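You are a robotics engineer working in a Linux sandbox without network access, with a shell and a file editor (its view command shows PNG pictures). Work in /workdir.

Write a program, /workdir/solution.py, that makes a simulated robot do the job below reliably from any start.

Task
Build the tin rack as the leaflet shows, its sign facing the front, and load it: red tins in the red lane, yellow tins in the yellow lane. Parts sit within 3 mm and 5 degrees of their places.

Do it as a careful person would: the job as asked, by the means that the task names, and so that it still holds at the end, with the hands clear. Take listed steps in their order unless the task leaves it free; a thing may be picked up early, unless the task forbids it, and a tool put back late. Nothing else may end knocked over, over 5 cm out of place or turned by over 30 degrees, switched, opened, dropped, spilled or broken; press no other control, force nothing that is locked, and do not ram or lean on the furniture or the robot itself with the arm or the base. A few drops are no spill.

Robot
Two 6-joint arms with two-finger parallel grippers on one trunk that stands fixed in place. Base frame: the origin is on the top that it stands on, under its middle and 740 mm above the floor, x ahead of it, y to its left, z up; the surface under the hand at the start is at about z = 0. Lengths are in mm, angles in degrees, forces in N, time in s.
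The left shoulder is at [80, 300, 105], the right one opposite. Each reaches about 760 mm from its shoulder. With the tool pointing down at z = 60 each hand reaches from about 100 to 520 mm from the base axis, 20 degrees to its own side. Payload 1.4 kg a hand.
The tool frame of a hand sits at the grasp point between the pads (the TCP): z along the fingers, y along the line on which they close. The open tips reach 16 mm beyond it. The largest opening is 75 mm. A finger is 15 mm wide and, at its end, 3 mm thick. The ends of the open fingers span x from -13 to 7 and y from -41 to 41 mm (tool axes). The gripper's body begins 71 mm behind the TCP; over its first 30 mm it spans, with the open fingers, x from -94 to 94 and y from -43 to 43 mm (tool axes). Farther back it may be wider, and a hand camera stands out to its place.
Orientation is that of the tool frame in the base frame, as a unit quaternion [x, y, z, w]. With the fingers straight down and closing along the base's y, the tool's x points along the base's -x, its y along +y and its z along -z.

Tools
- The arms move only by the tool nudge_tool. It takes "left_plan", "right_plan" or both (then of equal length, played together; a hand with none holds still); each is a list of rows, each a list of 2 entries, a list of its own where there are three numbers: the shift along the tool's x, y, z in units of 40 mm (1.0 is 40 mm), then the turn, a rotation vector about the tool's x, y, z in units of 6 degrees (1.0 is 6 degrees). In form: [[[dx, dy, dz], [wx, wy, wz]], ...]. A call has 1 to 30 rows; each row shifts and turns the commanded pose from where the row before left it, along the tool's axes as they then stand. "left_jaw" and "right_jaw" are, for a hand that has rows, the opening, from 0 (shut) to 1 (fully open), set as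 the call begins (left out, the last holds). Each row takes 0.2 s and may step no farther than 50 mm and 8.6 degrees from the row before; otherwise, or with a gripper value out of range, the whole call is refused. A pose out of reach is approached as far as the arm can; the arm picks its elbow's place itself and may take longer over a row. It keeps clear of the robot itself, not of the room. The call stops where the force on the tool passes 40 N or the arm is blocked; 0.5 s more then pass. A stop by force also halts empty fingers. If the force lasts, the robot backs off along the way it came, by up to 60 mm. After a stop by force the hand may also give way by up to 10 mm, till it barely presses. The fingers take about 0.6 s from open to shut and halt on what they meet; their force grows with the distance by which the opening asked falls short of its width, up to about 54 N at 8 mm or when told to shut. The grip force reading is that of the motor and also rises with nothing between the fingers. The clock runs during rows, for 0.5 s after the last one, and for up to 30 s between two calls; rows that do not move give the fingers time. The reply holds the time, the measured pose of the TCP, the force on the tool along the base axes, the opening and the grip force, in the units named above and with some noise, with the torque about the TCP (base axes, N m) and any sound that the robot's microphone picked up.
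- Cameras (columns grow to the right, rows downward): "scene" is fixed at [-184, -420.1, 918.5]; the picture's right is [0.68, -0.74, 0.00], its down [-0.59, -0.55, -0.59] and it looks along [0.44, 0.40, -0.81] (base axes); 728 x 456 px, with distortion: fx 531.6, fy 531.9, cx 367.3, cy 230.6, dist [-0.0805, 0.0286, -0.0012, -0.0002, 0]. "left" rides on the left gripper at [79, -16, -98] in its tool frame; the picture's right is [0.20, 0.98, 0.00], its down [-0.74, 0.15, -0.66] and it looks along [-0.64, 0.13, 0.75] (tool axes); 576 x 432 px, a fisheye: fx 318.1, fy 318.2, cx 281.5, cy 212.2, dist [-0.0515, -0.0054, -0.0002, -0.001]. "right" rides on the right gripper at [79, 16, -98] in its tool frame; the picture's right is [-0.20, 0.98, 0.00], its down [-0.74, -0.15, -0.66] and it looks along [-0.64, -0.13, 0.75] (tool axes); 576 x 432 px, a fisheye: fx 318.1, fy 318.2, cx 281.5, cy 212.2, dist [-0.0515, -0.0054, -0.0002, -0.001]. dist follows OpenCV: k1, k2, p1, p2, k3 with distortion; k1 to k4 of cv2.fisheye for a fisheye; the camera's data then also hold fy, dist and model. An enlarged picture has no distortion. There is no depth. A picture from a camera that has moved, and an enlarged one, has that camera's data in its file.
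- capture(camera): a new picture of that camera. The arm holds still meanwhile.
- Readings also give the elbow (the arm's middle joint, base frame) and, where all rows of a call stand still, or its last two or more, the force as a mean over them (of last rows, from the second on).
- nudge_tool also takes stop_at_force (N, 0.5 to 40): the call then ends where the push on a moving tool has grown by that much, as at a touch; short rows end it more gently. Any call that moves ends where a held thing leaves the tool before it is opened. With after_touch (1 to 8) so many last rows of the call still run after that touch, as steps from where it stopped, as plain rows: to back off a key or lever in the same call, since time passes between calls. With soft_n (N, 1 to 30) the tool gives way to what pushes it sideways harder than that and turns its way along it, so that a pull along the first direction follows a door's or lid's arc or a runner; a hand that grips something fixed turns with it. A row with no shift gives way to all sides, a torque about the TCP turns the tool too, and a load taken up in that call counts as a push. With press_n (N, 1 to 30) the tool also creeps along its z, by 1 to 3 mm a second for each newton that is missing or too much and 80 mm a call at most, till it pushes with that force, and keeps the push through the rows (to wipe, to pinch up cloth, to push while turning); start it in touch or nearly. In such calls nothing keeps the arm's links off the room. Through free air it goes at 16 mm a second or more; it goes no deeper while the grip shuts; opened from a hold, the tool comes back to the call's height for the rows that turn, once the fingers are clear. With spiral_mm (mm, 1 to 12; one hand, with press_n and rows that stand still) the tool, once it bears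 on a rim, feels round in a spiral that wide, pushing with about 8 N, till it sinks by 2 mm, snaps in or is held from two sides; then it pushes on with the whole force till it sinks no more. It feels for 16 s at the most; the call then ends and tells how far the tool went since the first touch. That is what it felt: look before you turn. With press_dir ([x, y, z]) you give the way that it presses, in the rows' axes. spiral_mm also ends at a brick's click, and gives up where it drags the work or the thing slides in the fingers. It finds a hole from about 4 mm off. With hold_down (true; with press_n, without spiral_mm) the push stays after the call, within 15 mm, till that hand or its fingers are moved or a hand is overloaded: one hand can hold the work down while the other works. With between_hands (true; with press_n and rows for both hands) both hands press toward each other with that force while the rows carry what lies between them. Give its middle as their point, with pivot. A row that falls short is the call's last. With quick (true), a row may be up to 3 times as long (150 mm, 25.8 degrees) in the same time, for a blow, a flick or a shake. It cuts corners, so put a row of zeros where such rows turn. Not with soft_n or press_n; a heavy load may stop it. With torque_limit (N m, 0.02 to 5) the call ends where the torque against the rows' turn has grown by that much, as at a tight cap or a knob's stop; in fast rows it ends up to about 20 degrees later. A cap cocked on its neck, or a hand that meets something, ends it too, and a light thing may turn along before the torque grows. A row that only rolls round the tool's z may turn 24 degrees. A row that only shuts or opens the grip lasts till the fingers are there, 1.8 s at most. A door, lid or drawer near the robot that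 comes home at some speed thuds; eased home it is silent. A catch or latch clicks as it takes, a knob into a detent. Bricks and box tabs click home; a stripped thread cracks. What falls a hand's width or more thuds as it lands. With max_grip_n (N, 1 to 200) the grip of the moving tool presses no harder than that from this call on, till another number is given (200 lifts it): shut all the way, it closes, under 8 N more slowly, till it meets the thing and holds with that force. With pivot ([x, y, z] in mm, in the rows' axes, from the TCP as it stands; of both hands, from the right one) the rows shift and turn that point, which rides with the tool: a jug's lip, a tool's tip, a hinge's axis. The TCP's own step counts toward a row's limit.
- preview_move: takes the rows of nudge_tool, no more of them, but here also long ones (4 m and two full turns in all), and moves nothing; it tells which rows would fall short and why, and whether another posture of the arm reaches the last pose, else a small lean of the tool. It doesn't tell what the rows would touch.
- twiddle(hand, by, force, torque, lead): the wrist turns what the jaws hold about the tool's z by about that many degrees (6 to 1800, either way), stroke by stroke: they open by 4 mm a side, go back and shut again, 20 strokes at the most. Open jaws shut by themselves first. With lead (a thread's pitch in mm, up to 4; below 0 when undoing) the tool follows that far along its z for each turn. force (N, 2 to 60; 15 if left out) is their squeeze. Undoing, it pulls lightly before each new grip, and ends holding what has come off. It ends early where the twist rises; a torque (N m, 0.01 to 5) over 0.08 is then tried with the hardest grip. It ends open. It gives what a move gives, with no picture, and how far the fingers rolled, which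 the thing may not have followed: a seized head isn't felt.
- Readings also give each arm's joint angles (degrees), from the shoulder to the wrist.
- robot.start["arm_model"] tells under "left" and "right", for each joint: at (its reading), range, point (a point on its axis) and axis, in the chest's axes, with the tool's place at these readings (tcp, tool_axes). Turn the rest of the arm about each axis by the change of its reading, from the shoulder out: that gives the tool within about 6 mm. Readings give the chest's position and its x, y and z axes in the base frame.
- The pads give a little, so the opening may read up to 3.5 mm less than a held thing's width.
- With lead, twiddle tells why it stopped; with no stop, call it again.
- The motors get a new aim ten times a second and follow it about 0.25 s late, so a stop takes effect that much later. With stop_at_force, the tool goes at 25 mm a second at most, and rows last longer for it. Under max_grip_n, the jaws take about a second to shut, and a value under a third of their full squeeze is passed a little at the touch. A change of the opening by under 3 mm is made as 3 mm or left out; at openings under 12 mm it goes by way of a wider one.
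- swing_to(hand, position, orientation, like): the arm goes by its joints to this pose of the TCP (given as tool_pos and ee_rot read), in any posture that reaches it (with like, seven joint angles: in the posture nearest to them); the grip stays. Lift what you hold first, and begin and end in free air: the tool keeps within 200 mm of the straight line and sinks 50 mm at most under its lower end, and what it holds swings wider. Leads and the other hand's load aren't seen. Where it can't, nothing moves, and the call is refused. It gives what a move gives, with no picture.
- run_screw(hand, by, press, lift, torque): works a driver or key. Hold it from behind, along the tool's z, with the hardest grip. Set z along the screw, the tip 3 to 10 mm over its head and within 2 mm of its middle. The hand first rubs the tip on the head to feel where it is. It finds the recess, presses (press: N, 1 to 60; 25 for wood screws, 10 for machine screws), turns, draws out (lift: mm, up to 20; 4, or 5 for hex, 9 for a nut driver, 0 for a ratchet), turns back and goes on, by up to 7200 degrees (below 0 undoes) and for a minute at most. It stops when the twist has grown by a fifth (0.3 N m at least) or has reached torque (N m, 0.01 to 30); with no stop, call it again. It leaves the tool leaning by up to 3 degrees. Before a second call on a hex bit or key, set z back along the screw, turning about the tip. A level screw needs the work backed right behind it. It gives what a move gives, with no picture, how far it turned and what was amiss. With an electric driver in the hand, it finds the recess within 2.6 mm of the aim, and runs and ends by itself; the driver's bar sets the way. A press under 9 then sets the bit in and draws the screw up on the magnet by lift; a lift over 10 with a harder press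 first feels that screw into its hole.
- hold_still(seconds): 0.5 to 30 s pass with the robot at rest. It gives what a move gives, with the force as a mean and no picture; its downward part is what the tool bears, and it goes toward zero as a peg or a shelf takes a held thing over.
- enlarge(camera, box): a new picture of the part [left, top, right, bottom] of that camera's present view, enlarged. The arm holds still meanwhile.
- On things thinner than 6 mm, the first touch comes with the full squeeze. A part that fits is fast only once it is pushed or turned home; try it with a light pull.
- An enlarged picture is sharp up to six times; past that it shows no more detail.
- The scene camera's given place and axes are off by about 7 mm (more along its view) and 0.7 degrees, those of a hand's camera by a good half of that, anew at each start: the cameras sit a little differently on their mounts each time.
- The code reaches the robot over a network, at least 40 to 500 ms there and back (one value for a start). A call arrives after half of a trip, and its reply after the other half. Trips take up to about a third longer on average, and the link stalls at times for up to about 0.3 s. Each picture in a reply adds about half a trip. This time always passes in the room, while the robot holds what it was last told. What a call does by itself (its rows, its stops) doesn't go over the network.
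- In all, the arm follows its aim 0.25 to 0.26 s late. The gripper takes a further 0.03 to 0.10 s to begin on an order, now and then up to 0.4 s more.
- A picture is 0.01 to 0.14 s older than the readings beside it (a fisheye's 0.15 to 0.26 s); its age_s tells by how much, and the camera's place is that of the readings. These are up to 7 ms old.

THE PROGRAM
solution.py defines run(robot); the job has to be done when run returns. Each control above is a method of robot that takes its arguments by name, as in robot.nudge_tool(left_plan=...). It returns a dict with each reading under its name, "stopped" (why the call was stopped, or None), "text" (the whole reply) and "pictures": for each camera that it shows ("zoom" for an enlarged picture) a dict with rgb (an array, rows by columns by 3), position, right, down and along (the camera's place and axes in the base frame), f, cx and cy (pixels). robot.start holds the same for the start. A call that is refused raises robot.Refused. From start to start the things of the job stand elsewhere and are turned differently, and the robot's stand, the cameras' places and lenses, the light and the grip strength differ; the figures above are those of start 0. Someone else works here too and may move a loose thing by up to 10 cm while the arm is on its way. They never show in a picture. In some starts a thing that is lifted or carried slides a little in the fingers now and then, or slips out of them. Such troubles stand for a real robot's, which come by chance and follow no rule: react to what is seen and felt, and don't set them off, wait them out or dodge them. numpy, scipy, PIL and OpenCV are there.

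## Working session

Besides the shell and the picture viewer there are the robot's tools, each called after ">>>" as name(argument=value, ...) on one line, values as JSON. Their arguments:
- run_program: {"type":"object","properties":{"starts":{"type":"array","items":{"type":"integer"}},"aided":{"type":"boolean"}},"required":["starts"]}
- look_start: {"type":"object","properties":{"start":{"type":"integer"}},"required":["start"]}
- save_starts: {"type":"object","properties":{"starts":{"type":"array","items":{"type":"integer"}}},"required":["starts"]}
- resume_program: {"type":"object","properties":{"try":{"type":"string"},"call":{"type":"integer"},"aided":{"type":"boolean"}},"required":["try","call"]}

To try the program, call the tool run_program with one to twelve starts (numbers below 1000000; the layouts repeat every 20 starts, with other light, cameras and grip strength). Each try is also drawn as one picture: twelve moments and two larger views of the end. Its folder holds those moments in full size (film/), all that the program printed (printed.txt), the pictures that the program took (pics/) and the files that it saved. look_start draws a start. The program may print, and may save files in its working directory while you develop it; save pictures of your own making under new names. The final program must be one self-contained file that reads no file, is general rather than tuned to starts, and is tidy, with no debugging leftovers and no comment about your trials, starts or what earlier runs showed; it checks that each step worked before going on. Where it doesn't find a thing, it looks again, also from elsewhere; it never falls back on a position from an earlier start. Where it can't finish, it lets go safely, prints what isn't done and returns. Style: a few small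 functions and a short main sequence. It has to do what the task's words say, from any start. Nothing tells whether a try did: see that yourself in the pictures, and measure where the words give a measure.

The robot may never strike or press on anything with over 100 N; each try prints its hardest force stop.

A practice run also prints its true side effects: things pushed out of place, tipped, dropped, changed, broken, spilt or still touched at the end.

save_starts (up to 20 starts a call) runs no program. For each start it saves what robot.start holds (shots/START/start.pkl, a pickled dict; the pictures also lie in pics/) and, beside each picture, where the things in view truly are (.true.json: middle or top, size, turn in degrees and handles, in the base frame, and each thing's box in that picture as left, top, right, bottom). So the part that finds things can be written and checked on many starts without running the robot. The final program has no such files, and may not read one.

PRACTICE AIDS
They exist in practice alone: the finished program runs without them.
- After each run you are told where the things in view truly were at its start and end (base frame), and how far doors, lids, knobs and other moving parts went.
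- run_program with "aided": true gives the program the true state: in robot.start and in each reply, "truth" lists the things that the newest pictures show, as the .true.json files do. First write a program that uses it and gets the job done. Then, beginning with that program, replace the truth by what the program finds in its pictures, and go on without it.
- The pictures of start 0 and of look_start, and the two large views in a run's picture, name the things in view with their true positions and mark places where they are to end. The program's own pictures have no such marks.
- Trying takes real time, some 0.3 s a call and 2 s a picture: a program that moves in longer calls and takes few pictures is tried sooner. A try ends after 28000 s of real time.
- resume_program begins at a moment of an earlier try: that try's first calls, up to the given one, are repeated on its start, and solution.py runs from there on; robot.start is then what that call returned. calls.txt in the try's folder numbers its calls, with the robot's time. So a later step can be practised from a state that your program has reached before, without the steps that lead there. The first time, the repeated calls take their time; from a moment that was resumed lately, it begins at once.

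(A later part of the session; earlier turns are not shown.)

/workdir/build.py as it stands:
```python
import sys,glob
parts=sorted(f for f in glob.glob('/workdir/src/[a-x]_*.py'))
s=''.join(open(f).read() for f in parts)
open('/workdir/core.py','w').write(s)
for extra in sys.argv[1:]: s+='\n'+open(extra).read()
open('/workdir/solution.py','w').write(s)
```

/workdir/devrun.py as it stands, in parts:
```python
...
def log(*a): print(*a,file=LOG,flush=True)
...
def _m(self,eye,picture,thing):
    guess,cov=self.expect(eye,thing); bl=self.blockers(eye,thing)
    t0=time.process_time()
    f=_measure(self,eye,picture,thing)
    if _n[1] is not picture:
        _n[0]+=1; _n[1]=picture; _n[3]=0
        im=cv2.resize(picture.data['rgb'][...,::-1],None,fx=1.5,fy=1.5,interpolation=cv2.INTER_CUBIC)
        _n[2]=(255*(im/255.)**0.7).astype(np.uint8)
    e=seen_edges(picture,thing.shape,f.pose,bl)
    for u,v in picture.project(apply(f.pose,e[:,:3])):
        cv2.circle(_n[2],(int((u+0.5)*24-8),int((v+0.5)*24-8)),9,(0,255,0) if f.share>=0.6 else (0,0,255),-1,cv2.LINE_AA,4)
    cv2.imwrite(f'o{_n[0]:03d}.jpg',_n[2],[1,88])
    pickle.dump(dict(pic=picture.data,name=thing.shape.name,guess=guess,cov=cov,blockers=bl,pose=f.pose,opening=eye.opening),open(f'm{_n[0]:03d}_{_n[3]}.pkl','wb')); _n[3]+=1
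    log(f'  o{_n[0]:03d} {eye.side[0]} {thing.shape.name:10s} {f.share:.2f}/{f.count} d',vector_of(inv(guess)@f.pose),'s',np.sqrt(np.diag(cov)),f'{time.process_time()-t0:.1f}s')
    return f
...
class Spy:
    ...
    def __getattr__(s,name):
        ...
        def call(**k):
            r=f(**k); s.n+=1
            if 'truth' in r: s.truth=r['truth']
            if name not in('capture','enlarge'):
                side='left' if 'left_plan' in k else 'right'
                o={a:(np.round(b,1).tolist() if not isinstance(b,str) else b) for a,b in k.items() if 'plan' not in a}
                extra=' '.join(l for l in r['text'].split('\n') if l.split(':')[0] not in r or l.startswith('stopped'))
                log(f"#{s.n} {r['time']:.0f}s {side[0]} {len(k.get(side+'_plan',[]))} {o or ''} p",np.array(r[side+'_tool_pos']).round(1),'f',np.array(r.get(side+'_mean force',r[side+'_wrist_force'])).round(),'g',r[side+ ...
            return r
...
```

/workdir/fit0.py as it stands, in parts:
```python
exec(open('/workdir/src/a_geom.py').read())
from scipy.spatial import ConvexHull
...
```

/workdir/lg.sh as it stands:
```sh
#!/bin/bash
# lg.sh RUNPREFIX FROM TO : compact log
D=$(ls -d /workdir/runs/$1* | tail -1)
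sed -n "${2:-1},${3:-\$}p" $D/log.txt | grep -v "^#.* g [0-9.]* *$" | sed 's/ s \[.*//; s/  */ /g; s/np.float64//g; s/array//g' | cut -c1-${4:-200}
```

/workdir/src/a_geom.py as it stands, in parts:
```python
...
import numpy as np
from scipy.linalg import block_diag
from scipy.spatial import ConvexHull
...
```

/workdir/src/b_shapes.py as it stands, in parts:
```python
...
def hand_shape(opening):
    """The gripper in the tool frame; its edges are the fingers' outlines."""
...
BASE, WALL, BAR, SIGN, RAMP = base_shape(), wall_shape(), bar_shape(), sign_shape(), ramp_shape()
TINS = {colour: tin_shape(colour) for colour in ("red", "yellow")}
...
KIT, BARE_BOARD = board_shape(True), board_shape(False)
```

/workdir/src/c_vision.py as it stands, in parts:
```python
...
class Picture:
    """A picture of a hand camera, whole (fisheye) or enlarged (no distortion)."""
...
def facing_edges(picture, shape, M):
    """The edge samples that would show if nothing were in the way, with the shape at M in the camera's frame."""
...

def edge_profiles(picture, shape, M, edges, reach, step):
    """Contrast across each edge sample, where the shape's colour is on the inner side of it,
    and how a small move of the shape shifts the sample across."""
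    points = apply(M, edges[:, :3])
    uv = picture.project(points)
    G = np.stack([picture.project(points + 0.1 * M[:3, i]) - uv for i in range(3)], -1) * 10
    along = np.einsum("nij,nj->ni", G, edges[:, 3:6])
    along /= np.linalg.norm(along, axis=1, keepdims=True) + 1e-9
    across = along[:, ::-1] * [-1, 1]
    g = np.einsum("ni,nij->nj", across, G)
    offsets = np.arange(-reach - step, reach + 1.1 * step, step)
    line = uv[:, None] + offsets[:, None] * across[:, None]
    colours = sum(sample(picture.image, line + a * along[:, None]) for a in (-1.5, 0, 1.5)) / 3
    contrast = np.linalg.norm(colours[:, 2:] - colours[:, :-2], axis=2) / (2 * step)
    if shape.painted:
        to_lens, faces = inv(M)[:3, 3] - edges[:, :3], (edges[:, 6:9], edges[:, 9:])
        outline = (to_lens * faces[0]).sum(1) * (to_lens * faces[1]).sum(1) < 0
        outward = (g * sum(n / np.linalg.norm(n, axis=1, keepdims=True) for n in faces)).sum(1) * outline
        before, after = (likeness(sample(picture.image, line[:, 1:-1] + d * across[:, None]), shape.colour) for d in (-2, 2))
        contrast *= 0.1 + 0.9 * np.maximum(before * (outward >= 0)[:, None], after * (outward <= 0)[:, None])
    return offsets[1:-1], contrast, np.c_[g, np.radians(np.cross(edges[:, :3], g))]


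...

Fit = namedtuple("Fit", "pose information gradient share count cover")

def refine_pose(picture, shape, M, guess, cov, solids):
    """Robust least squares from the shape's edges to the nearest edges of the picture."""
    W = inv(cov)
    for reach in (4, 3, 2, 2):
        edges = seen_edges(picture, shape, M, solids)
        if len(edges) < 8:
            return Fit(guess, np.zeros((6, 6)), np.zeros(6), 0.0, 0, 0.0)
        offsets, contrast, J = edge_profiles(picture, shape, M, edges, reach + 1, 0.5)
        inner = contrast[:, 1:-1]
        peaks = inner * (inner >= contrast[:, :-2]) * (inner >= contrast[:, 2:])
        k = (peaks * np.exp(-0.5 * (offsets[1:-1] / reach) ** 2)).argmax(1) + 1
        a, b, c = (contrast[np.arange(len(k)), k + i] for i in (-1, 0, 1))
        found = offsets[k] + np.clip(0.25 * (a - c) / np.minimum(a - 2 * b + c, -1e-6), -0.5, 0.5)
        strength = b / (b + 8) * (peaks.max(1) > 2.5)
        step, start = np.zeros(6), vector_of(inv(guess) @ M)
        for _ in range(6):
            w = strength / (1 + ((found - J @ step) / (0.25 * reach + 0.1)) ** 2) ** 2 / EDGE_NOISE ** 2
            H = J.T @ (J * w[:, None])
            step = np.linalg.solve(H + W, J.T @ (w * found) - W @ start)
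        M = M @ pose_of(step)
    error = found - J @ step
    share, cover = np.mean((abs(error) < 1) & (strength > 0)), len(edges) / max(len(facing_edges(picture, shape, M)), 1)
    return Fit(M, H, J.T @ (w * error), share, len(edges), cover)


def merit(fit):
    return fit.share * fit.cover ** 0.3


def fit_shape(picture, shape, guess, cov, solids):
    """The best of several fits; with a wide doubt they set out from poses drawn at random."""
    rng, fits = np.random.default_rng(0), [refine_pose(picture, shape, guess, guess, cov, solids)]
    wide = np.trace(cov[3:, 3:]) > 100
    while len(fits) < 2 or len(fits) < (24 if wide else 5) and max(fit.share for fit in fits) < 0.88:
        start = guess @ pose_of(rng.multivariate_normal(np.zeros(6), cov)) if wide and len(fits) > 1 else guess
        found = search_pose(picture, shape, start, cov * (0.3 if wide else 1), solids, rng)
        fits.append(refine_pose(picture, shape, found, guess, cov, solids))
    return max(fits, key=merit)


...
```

View /workdir/v/a.png

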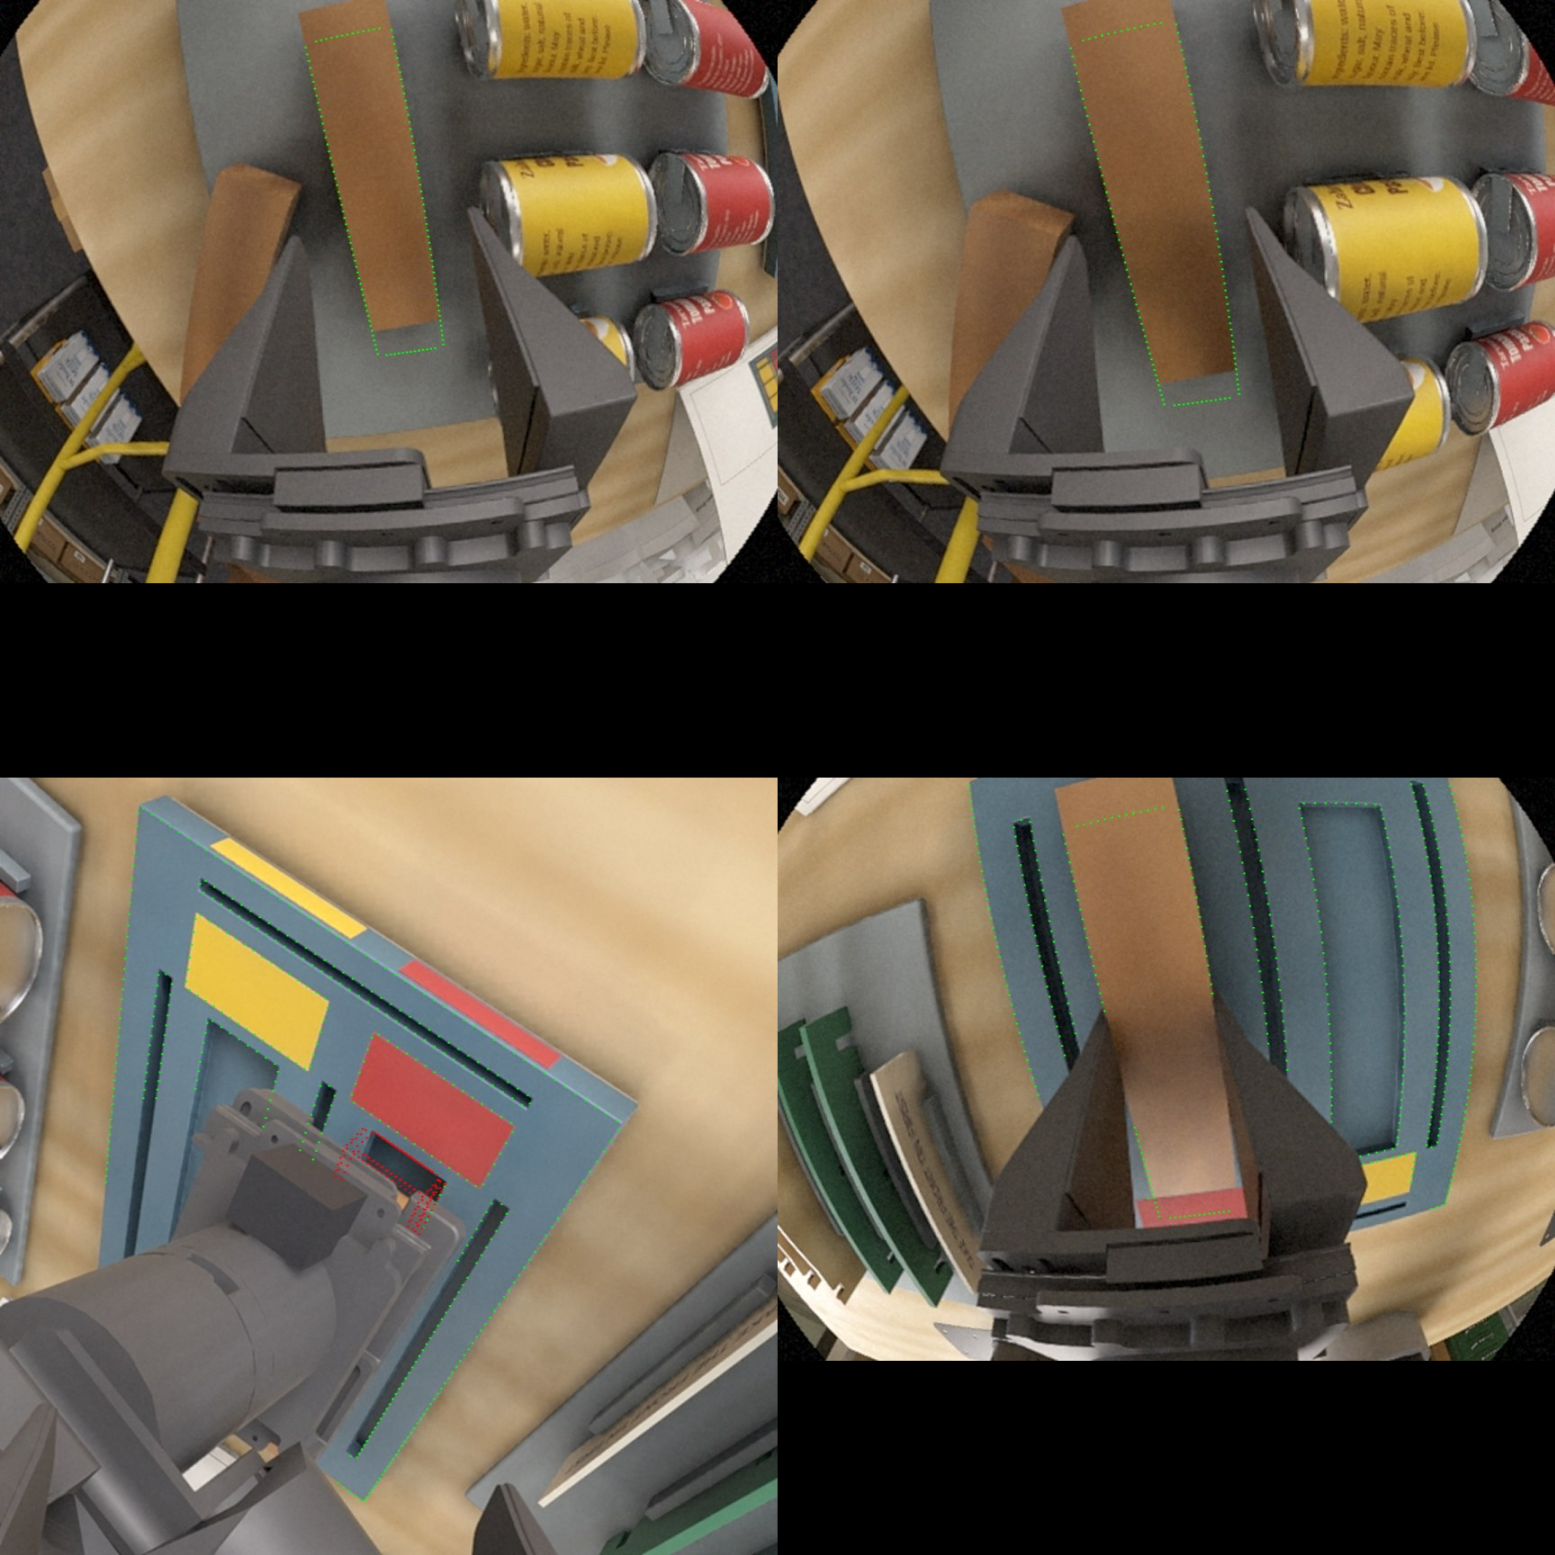

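```bash
cd /workdir
python3 - <<'E'
s=open('/workdir/src/c_vision.py').read()
s=s.replace('''def edge_profiles(picture, shape, M, edges, reach, step):
    """Contrast across each edge sample, where the shape's colour is on the inner side of it,
    and how a small move of the shape shifts the sample across."""
    points''','''def edge_motion(picture, M, edges):
    """Each edge sample's pixel, the way along and across it, and how a small move of the shape shifts it across."""
    points''')
s=s.replace('''    g = np.einsum("ni,nij->nj", across, G)
''','''    g = np.einsum("ni,nij->nj", across, G)
    return uv, along, across, np.c_[g, np.radians(np.cross(edges[:, :3], g))]


def edge_profiles(picture, shape, M, edges, reach, step):
    """Contrast across each edge sample, counting only where the shape's colour is on the inner side."""
    uv, along, across, J = edge_motion(picture, M, edges)
''')
s=s.replace("outward = (g * sum(","outward = (J[:, :3] * sum(")
s=s.replace("return offsets[1:-1], contrast, np.c_[g, np.radians(np.cross(edges[:, :3], g))]","return offsets[1:-1], contrast, J")
s=s.replace('"pose information gradient share count cover"','"pose information gradient share support count cover"')
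s=s.replace("np.zeros(6), 0.0, 0, 0.0)","np.zeros(6), 0.0, 0.0, 0, 0.0)")
s=s.replace('''    share, cover = np.mean((abs(error) < 1) & (strength > 0)), len(edges) / max(len(facing_edges(picture, shape, M)), 1)
    return Fit(M, H, J.T @ (w * error), share, len(edges), cover)''','''    hits = (abs(error) < max(1, 0.3 * np.median(np.linalg.norm(J[:, :3], axis=1)))) & (strength > 0)
    floor = 1.5 * np.mean(J[:, :3] ** 2) * np.eye(6)
    support = eigh(J[hits].T @ J[hits] + floor, J.T @ J + floor, eigvals_only=True)[0]
    return Fit(M, H, J.T @ (w * error), hits.mean(), support, len(edges), len(edges) / len(facing_edges(picture, shape, M)))''')
s=s.replace("    return fit.share * fit.cover ** 0.3","    return (2 * fit.share + fit.support) / 3 * fit.cover ** 0.3")
s=s.replace("and max(fit.share for fit in fits) < 0.88:","and max(min(fit.share, fit.support + 0.3) for fit in fits) < 0.86:")
open('/workdir/src/c_vision.py','w').write(s)
s=open('/workdir/src/a_geom.py').read()
s=s.replace("import block_diag","import block_diag, eigh")
open('/workdir/src/a_geom.py','w').write(s)
s=open('/workdir/devrun.py').read()
s=s.replace("{f.share:.2f}/{f.count} d","{f.share:.2f}/{f.support:.2f}/{f.count} d")
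s=s.replace("'g',r[side+'_finger_gap'],","'q',np.array(r[side+'_joint angles'])[[0,1,3,4,5,6]].round().astype(int),'g',r[side+'_finger_gap'],")
open('/workdir/devrun.py','w').write(s)
E
cat >> devlib.py <<'E'
import glob,os
SH={s.name:s for s in (BASE,WALL,BAR,SIGN,RAMP,KIT,*TINS.values())}
def load(f):
    m=pickle.load(open(f,'rb')); m['shape']=SH.get(m['name']) or hand_shape(m['opening']); m['picture']=Picture(m['pic']); return m
E
cat > refit.py <<'E'
from devlib import *
D=glob.glob('/workdir/runs/'+sys.argv[1]+'*')[0]
for f in sorted(glob.glob(D+'/m*.pkl')):
    m=load(f)
    if len(sys.argv)>2 and m['name'] not in sys.argv[2].split(','): continue
    if len(sys.argv)>3 and not int(sys.argv[3])<=int(os.path.basename(f)[1:4])<=int(sys.argv[4]): continue
    r=fit_shape(m['picture'],m['shape'],m['guess'],m['cov'],m['blockers'])
    print(os.path.basename(f)[1:-4],m['name'][:4],'%.2f/%.2f/%d'%(r.share,r.support,r.count),end=' | ')
E
python3 build.py devrun.py; python3 refit.py 014; echo; python3 refit.py 015 "ramp,red tin,yellow tin,parts board" 1 20
```

```text
001_0 hand 0.95/0.80/74 | 002_0 hand 1.00/1.00/74 | 003_0 base 0.99/0.98/726 | 004_0 base 0.97/0.85/786 | 005_0 part 0.88/0.72/1024 | 006_0 part 0.89/0.78/980 | 007_0 base 1.00/0.99/727 | 008_0 base 1.00/0.99/667 | 009_0 wall 0.97/0.93/145 | 010_0 wall 0.94/0.88/125 | 011_0 wall 1.00/1.00/80 | 012_0 base 0.99/0.92/820 | 012_1 wall 0.91/0.68/167 | 013_0 base 1.00/1.00/769 | 013_1 wall 0.94/0.69/195 | 014_0 base 0.96/0.75/376 | 014_1 wall 0.99/0.17/80 | 015_0 base 1.00/0.99/720 | 015_1 wall 0.83/0.61/187 | 016_0 base 0.95/0.58/357 | 016_1 wall 0.99/0.17/80 | 017_0 base 1.00/0.98/686 | 017_1 wall 0.88/0.64/145 | 018_0 base 1.00/0.96/719 | 018_1 wall 0.39/0.25/151 | 019_0 wall 0.92/0.42/142 | 020_0 wall 0.91/0.78/141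 | 021_0 wall 1.00/1.00/82 | 022_0 base 0.98/0.90/631 | 022_1 wall 0.92/0.68/198 | 023_0 base 0.99/0.97/534 | 023_1 wall 0.94/0.74/181 | 024_0 base 0.98/0.91/307 | 024_1 wall 0.99/0.96/82 | 025_0 base 0.98/0.84/519 | 025_1 wall 0.65/0.16/176 | 026_0 base 0.93/0.80/311 | 026_1 wall 1.00/1.00/82 | 027_0 base 0.97/0.77/511 | 027_1 wall 0.95/0.60/100 | 028_0 base 0.98/0.86/515 | 028_1 wall 0.31/0.11/136 | 029_0 wall 0.94/0.86/142 | 030_0 wall 0.85/0.74/154 | 031_0 wall 1.00/1.00/83 | 032_0 base 0.87/0.49/469 | 032_1 wall 0.93/0.49/149 | 033_0 base 0.91/0.58/385 | 033_1 wall 0.98/0.91/164 | 034_0 base 0.86/0.59/119 | 034_1 wall 0.16/0.01/82 | 035_0 base 0.90/0.70/386 | 035_1 wall 0.99/0.95/161 | 036_0 base 0.76/0.48/168 | 036_1 wall 0.09/0.02/82 | 037_0 base 0.83/0.68/344 | 037_1 wall 0.86/0.53/105 | 038_0 base 0.78/0.50/366 | 038_1 wall 0.11/0.06/112 | 
006_0 part 0.51/0.33/912 | 006_1 part 0.89/0.67/914 | 007_0 part 0.93/0.80/994 | 011_0 red  0.88/0.69/73 | 011_1 red  0.89/0.70/73 | 011_10 yell 0.79/0.59/56 | 011_11 yell 0.79/0.59/56 | 011_12 ramp 1.00/1.00/109 | 011_13 ramp 0.91/0.63/105 | 011_14 ramp 0.38/0.18/197 | 011_15 ramp 0.39/0.10/164 | 011_16 ramp 0.40/0.16/209 | 011_17 ramp 0.47/0.11/164 | 011_2 red  0.85/0.58/72 | 011_3 red  0.85/0.61/72 | 011_4 red  0.83/0.64/71 | 011_5 red  0.80/0.62/71 | 011_6 yell 0.84/0.48/75 | 011_7 yell 0.86/0.54/76 | 011_8 yell 0.92/0.82/66 | 011_9 yell 0.96/0.84/67 | 012_0 ramp 0.93/0.72/206 | 012_1 ramp 0.79/0.55/154 | 013_0 ramp 0.73/0.08/128 | 014_0 ramp 0.73/0.07/128 | 015_1 ramp 0.24/0.05/58 | 015_2 ramp 0.38/0.10/45 | 015_3 ramp 0.60/0.35/48 | 016_1 ramp 0.78/0.11/83 | 017_1 ramp 0.25/0.01/53 | 017_2 ramp 0.32/0.12/53 | 017_3 ramp 0.36/0.15/50 | 018_1 ramp 0.65/0.06/83 | 019_1 ramp 0.30/0.01/46 | 019_2 ramp 0.33/0.01/46 | 019_3 ramp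 0.40/0.11/80 | 020_1 ramp 0.73/0.04/81 | 
```

```bash
cd /workdir; ls; wc -l src/*.py
```

```text
build.py
cal1.pkl
col.pkl
core.py
corr0.npy
dev.py
devlib.py
devrun.py
exp_fric.py
exp_r.py
exp_survey.py
exp_wall.py
fit0.py
kin0.py
lg.sh
mont.py
pics
rect.py
refit.py
runs
shots
solution.py
src
start0
t1.py
t10.py
t2.py
t3.py
t4.py
t5.py
t6.py
t7.py
t8.py
t9.py
v
   98 src/a_geom.py
  164 src/b_shapes.py
  192 src/c_vision.py
  103 src/d_world.py
  128 src/e_arm.py
   88 src/f_plan.py
   93 src/g_look.py
  133 src/h_grip.py
   52 src/i_job.py
 1051 total
```

```bash
cd /workdir; cat src/a_geom.py src/b_shapes.py
```

```text
from collections import namedtuple
from functools import lru_cache
from itertools import product

import cv2
import numpy as np
from scipy.linalg import block_diag, eigh
from scipy.spatial import ConvexHull
from scipy.spatial.transform import Rotation as Rot

X, Y, Z = np.eye(3)


def shift(x=0.0, y=0.0, z=0.0):
    T = np.eye(4)
    T[:3, 3] = x, y, z
    return T


def turn(axis, degrees):
    T = np.eye(4)
    T[:3, :3] = cv2.Rodrigues(np.radians(degrees) * np.asarray(axis, float))[0]
    return T


def pose_of(v):
    """Pose from [x, y, z in mm, rotation vector in degrees]."""
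    return shift(*v[:3]) @ turn(v[3:6], 1.0)


def vector_of(T):
    return np.r_[T[:3, 3], Rot.from_matrix(T[:3, :3]).as_rotvec(degrees=True)]


def inv(T):
    return np.linalg.inv(T)


def apply(T, points):
    return np.asarray(points, float) @ T[:3, :3].T + T[:3, 3]


def heading(T):
    return np.degrees(np.arctan2(T[1, 0], T[0, 0]))


def wrap(degrees):
    return (degrees + 180.0) % 360.0 - 180.0


def blend(A, B, s):
    """The pose a share s of the way from A to B."""
    return A @ pose_of(s * vector_of(inv(A) @ B))


DOWN = turn(Y, 180)
SHOULDER = {"left": np.array([60.0, 300.0, 105.0]), "right": np.array([60.0, -300.0, 105.0])}
SHOULDER_OUT, UPPER_ARM, FOREARM, FOREARM_BEND, WRIST = 20.0, 264.05, 252.2, 13.75, 74.0
HAND = np.array([44.0, 0.0, 166.3])
LIMITS = np.array([[-140, 140], [-88, 118], [28, 175], [-88, 88], [-88, 88], [-118, 118]], float)


def links(side, q):
    """The frames after each joint; the last is the tool's."""
    steps = [shift(*SHOULDER[side]) @ turn(Z, q[0]),
             shift(x=SHOULDER_OUT) @ turn(Y, q[1]),
             shift(z=UPPER_ARM) @ turn(Y, q[2] - FOREARM_BEND),
             shift(z=FOREARM) @ turn(Y, q[3] + FOREARM_BEND - 180),
             shift(z=-WRIST) @ turn(X, q[4]),
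             turn(Z, q[5]) @ DOWN @ shift(*HAND)]
    for i in range(1, 6):
        steps[i] = steps[i - 1] @ steps[i]
    return steps


def tool_at(side, q):
    return links(side, q)[-1]


def joints_for(side, T):
    """Joint angles that give the tool pose T, and the degrees left to the nearest limit."""
    w = apply(T, -HAND) - SHOULDER[side]
    yaw = np.degrees(np.arctan2(w[1], w[0]))
    M = turn(Z, -yaw) @ T @ DOWN
    pitch, roll = np.arctan2(M[0, 2], M[2, 2]), np.arcsin(np.clip(-M[1, 2], -1, 1))
    spin = np.arctan2(M[1, 0], M[1, 1])
    r = np.hypot(w[0], w[1]) + WRIST * np.sin(pitch) - SHOULDER_OUT
    h = w[2] + WRIST * np.cos(pitch)
    c = (r * r + h * h - UPPER_ARM ** 2 - FOREARM ** 2) / (2 * UPPER_ARM * FOREARM)
    bend = np.arccos(np.clip(c, -1, 1))
    lean = np.arctan2(r, h) - np.arctan2(FOREARM * np.sin(bend), UPPER_ARM + FOREARM * np.cos(bend))
    lean, bend, pitch, roll, spin = np.degrees([lean, bend, pitch, roll, spin])
    q = np.array([yaw, lean, bend + FOREARM_BEND, pitch + 180 - lean - bend - FOREARM_BEND, roll, spin])
    return q, room_of(q)


def room_of(q):
    return min((q - LIMITS[:, 0]).min(), (LIMITS[:, 1] - q).min())


# ---------------------------------------------------------------- shapes of the parts

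def hull(points):
    """The bounding planes (outward normal, offset) of the convex solid round the points."""
    return np.unique(ConvexHull(points).equations.round(5), axis=0)


def corners(xs, ys, zs):
    return np.array([(x, y, z) for x in xs for y in ys for z in zs], float)


def dots(a, b, step):
    n = max(1, int(np.linalg.norm(np.subtract(b, a)) / step))
    return a + (np.arange(n)[:, None] + 0.5) / n * np.subtract(b, a)


class Shape:
    """A thing in its own frame: x along its length, z up.

    edges: rows of point, direction and the normals of the two faces that meet there, each as long
    as its face is wide. solids: convex pieces. rim: points for keeping clear.
    """

    def __init__(self, name, colour=None):
        self.name, self.colour, self.painted, self.thickness = name, colour, False, 0.0
        self.edges, self.solids, self.rim = np.zeros((0, 12)), [], np.zeros((0, 3))

    def edge(self, a, b, face, other, step=3.0):
        along = np.subtract(b, a) / np.linalg.norm(np.subtract(b, a))
        self.edges = np.vstack([self.edges] + [np.r_[p, along, face, other] for p in dots(a, b, step)])

    def outline(self, x0, x1, y0, y1, z):
        ring = [(x0, y0, z), (x1, y0, z), (x1, y1, z), (x0, y1, z)]
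        for a, b in zip(ring, ring[1:] + ring[:1]):
            self.edge(a, b, 99 * Z, 99 * Z, 4.0)

    def solid(self, points):
        self.solids.append(hull(points))
        self.rim = np.vstack([self.rim, points])
        return self

    def add(self, other, at):
        self.edges = np.vstack([self.edges, other.edges + np.r_[at, np.zeros(9)]])
        self.solids += [planes @ shift(*-np.array(at)) for planes in other.solids]
        self.rim = np.vstack([self.rim, other.rim + at])


def prism(name, colour, profile, thickness, pieces):
    """A board cut to an anticlockwise profile in x and z; pieces are convex parts of that profile."""
    shape, half = Shape(name, colour), thickness / 2 * Y
    shape.painted, shape.thickness = colour != "cream", thickness
    ring = np.array([(x, 0, z) for x, z in profile], float)
    sides = np.roll(ring, -1, 0) - ring
    faces = np.cross(Y, sides)
    for i, (a, side, face) in enumerate(zip(ring, sides, faces)):
        if np.linalg.norm(side) > 5:
            for s in (-1, 1):
                shape.edge(a + s * half, a + side + s * half, 25 * s * Y, face * thickness / np.linalg.norm(face))
        if np.cross(sides[i - 1], side)[1] < -0.5 * np.linalg.norm(side) * np.linalg.norm(sides[i - 1]):
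            shape.edge(a - 0.8 * half, a + 0.8 * half, faces[i - 1], face, 2.0)
        shape.rim = np.vstack([shape.rim, dots(a - half, a + side - half, 20), dots(a + half, a + side + half, 20)])
    for piece in pieces:
        shape.solid([(x, y, z) for x, z in piece for y in (-half[1], half[1])])
    return shape


def notch(x, mouth, depth):
    """A notch with a lead-in, run through from +x to -x when it is cut downward (depth below 0)."""
    s = -np.sign(depth)
    side = [(5.2, mouth), (3.4, mouth - s * 4), (3.4, mouth + depth)]
    return [(x + s * w, z) for w, z in side] + [(x - s * w, z) for w, z in side[::-1]]


def box2(x0, x1, z0, z1):
    return [(x0, z0), (x1, z0), (x1, z1), (x0, z1)]


def base_shape():
    shape = Shape("base", "blue").solid(corners((-100, 100), (-122, 122), (0, TOP)))
    shape.outline(-100, 100, -122.2, 122, TOP)
    shape.outline(-70.6, 70.6, SIGN_Y - 1.8, SIGN_Y + 1.8, TOP)
    for x in (-PITCH, 0, PITCH):
        shape.outline(x - 3.4, x + 3.4, WALL_Y - 85.9, WALL_Y + 85.9, TOP)
    for x in (-PITCH / 2, PITCH / 2):
        shape.outline(x - 17.7, x + 17.7, RAMP_Y - 76.7, RAMP_Y + 76.7, TOP)
        shape.outline(x - 30.2, x + 30.2, -102.9, -76.5, TOP)
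    return shape


def wall_shape():
    profile = ([(-85, 0), (85, 0), (85, 8), (105, 8), (105, HIGH)] + notch(NOTCH, HIGH, -12) + [(KINK, HIGH), (-KINK, LOW)]
               + notch(-NOTCH, LOW, -12) + [(-105, LOW), (-105, 8), (-85, 8)])
    pieces = [box2(-85, 85, 0, 9), box2(-105, 105, 8, LOW), [(-KINK, LOW), (105, LOW - 1), (105, HIGH), (KINK, HIGH)]]
    return prism("wall", "wood", profile, 6, pieces)


def bar_shape():
    notches = [point for x in (-PITCH, 0, PITCH) for point in notch(x, 0, 16)]
    return prism("cross bar", "green", [(-98, 0)] + notches + [(98, 0), (98, 36), (-98, 36)], 6, [box2(-98, 98, 0, 36)])


def sign_shape():
    return prism("sign", "cream", box2(-70, 70, 0, 36), 3, [box2(-70, 70, 0, 36)])


def ramp_shape():
    profile = [(-76, 0), (76, 0), (76, RAMP_HIGH), (-76, RAMP_LOW)]
    return prism("ramp", "brown", profile, 34, [profile])


def tin_shape(colour):
    """A tin about its middle; its edges are those of the paper label."""
    shape = Shape(colour + " tin", colour)
    shape.painted, shape.thickness = True, 2 * TIN_R
    out = [np.array([0, np.cos(a), np.sin(a)]) for a in np.radians(np.arange(0, 360, 7.5))]
    for before, n, after in zip(np.roll(out, 1, 0), out, np.roll(out, -1, 0)):
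        shape.edge(LABEL_R * n - LABEL * X, LABEL_R * n + LABEL * X, (before + n) / 99, (n + after) / 99)
        for s in (-1, 1):
            shape.edge(LABEL_R * n + s * LABEL * X, LABEL_R * after + s * LABEL * X, 8 * n, 8 * n)
    return shape.solid([LABEL_R * n + x * X for n in out[::3] for x in (-35, 35)])


def board_shape(loaded):
    """The parts board with its rails, bare or with the six plates standing in them."""
    shape = Shape("parts board", "green").solid(corners((-140, 140), (-135, 135), (0, BOARD)))
    shape.outline(-140, 140, -135, 135, BOARD)
    for plate, y in PLATES:
        shape.solid(corners((-60, 60), (y - 8, y + 8), (0, BOARD + (20 if plate is WALL else 12))))
        if loaded:
            shape.add(plate, (0, y, BOARD))
    return shape


@lru_cache(None)
def hand_shape(opening):
    """The gripper in the tool frame; its edges are the fingers' outlines."""
    shape = Shape("hand")
    for s in (-1, 1):
        front = [(x, s * (opening / 2 + t), z) for x, t, z in FINGER_FRONT]
        back = [(x, s * (opening / 2 + 0.7), z) for x, z in FINGER_BACK]
        for line in (front, back):
            for a, b in zip(line, line[1:]):
                shape.edge(a, b, 0 * Z, 0 * Z, 2.5)
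        cuts = [corners((x, 7), (s * opening / 2, s * (opening / 2 + t)), [z]) for x, t, z in FINGER_CUTS]
        for a, b in zip(cuts, cuts[1:]):
            shape.solid(np.vstack([a, (a + b) / 2, b]))
    shape.solid(corners((-86, -40, 8), (-50, -25, 0, 25, 50), (-68, -110)))
    shape.rim = np.vstack([shape.rim, corners((65, 95), (-30, 0, 30), (-84, -112)), corners((-80, -8), (-35, 35), (-150, -200))])
    return shape


TOP, BOARD, PITCH, WALL_Y, RAMP_Y, SIGN_Y = 21.0, 9.0, 80.0, 9.5, 5.5, -111.85
LOW, HIGH, KINK, NOTCH = 59.0, 83.0, 68.0, 92.0
RAMP_LOW, RAMP_HIGH, TIN_R, LABEL_R, LABEL = 14.0, 32.0, 26.5, 26.0, 32.0
FINGER_FRONT = [(6.07, 3.56, 12), (6.32, 4.8, 4), (6.58, 6.18, -5), (6.83, 7.7, -14), (7.08, 11.25, -23),
                (7.33, 14.72, -32), (7.59, 18.21, -41), (7.84, 21.69, -50)]
FINGER_BACK = [(-9.52, 12), (-14.87, 6), (-19.75, 0), (-25.05, -8), (-30.44, -16), (-37.53, -26)]
FINGER_CUTS = [(-7, 3, 16), (-20, 5.5, 0), (-29, 7.7, -14), (-48, 18, -40), (-80, 25, -68)]
BASE, WALL, BAR, SIGN, RAMP = base_shape(), wall_shape(), bar_shape(), sign_shape(), ramp_shape()
TINS = {colour: tin_shape(colour) for colour in ("red", "yellow")}
PLATES = [(SIGN, -115), (BAR, -69), (BAR, -23), (WALL, 23), (WALL, 69), (WALL, 115)]
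KIT, BARE_BOARD = board_shape(True), board_shape(False)
```

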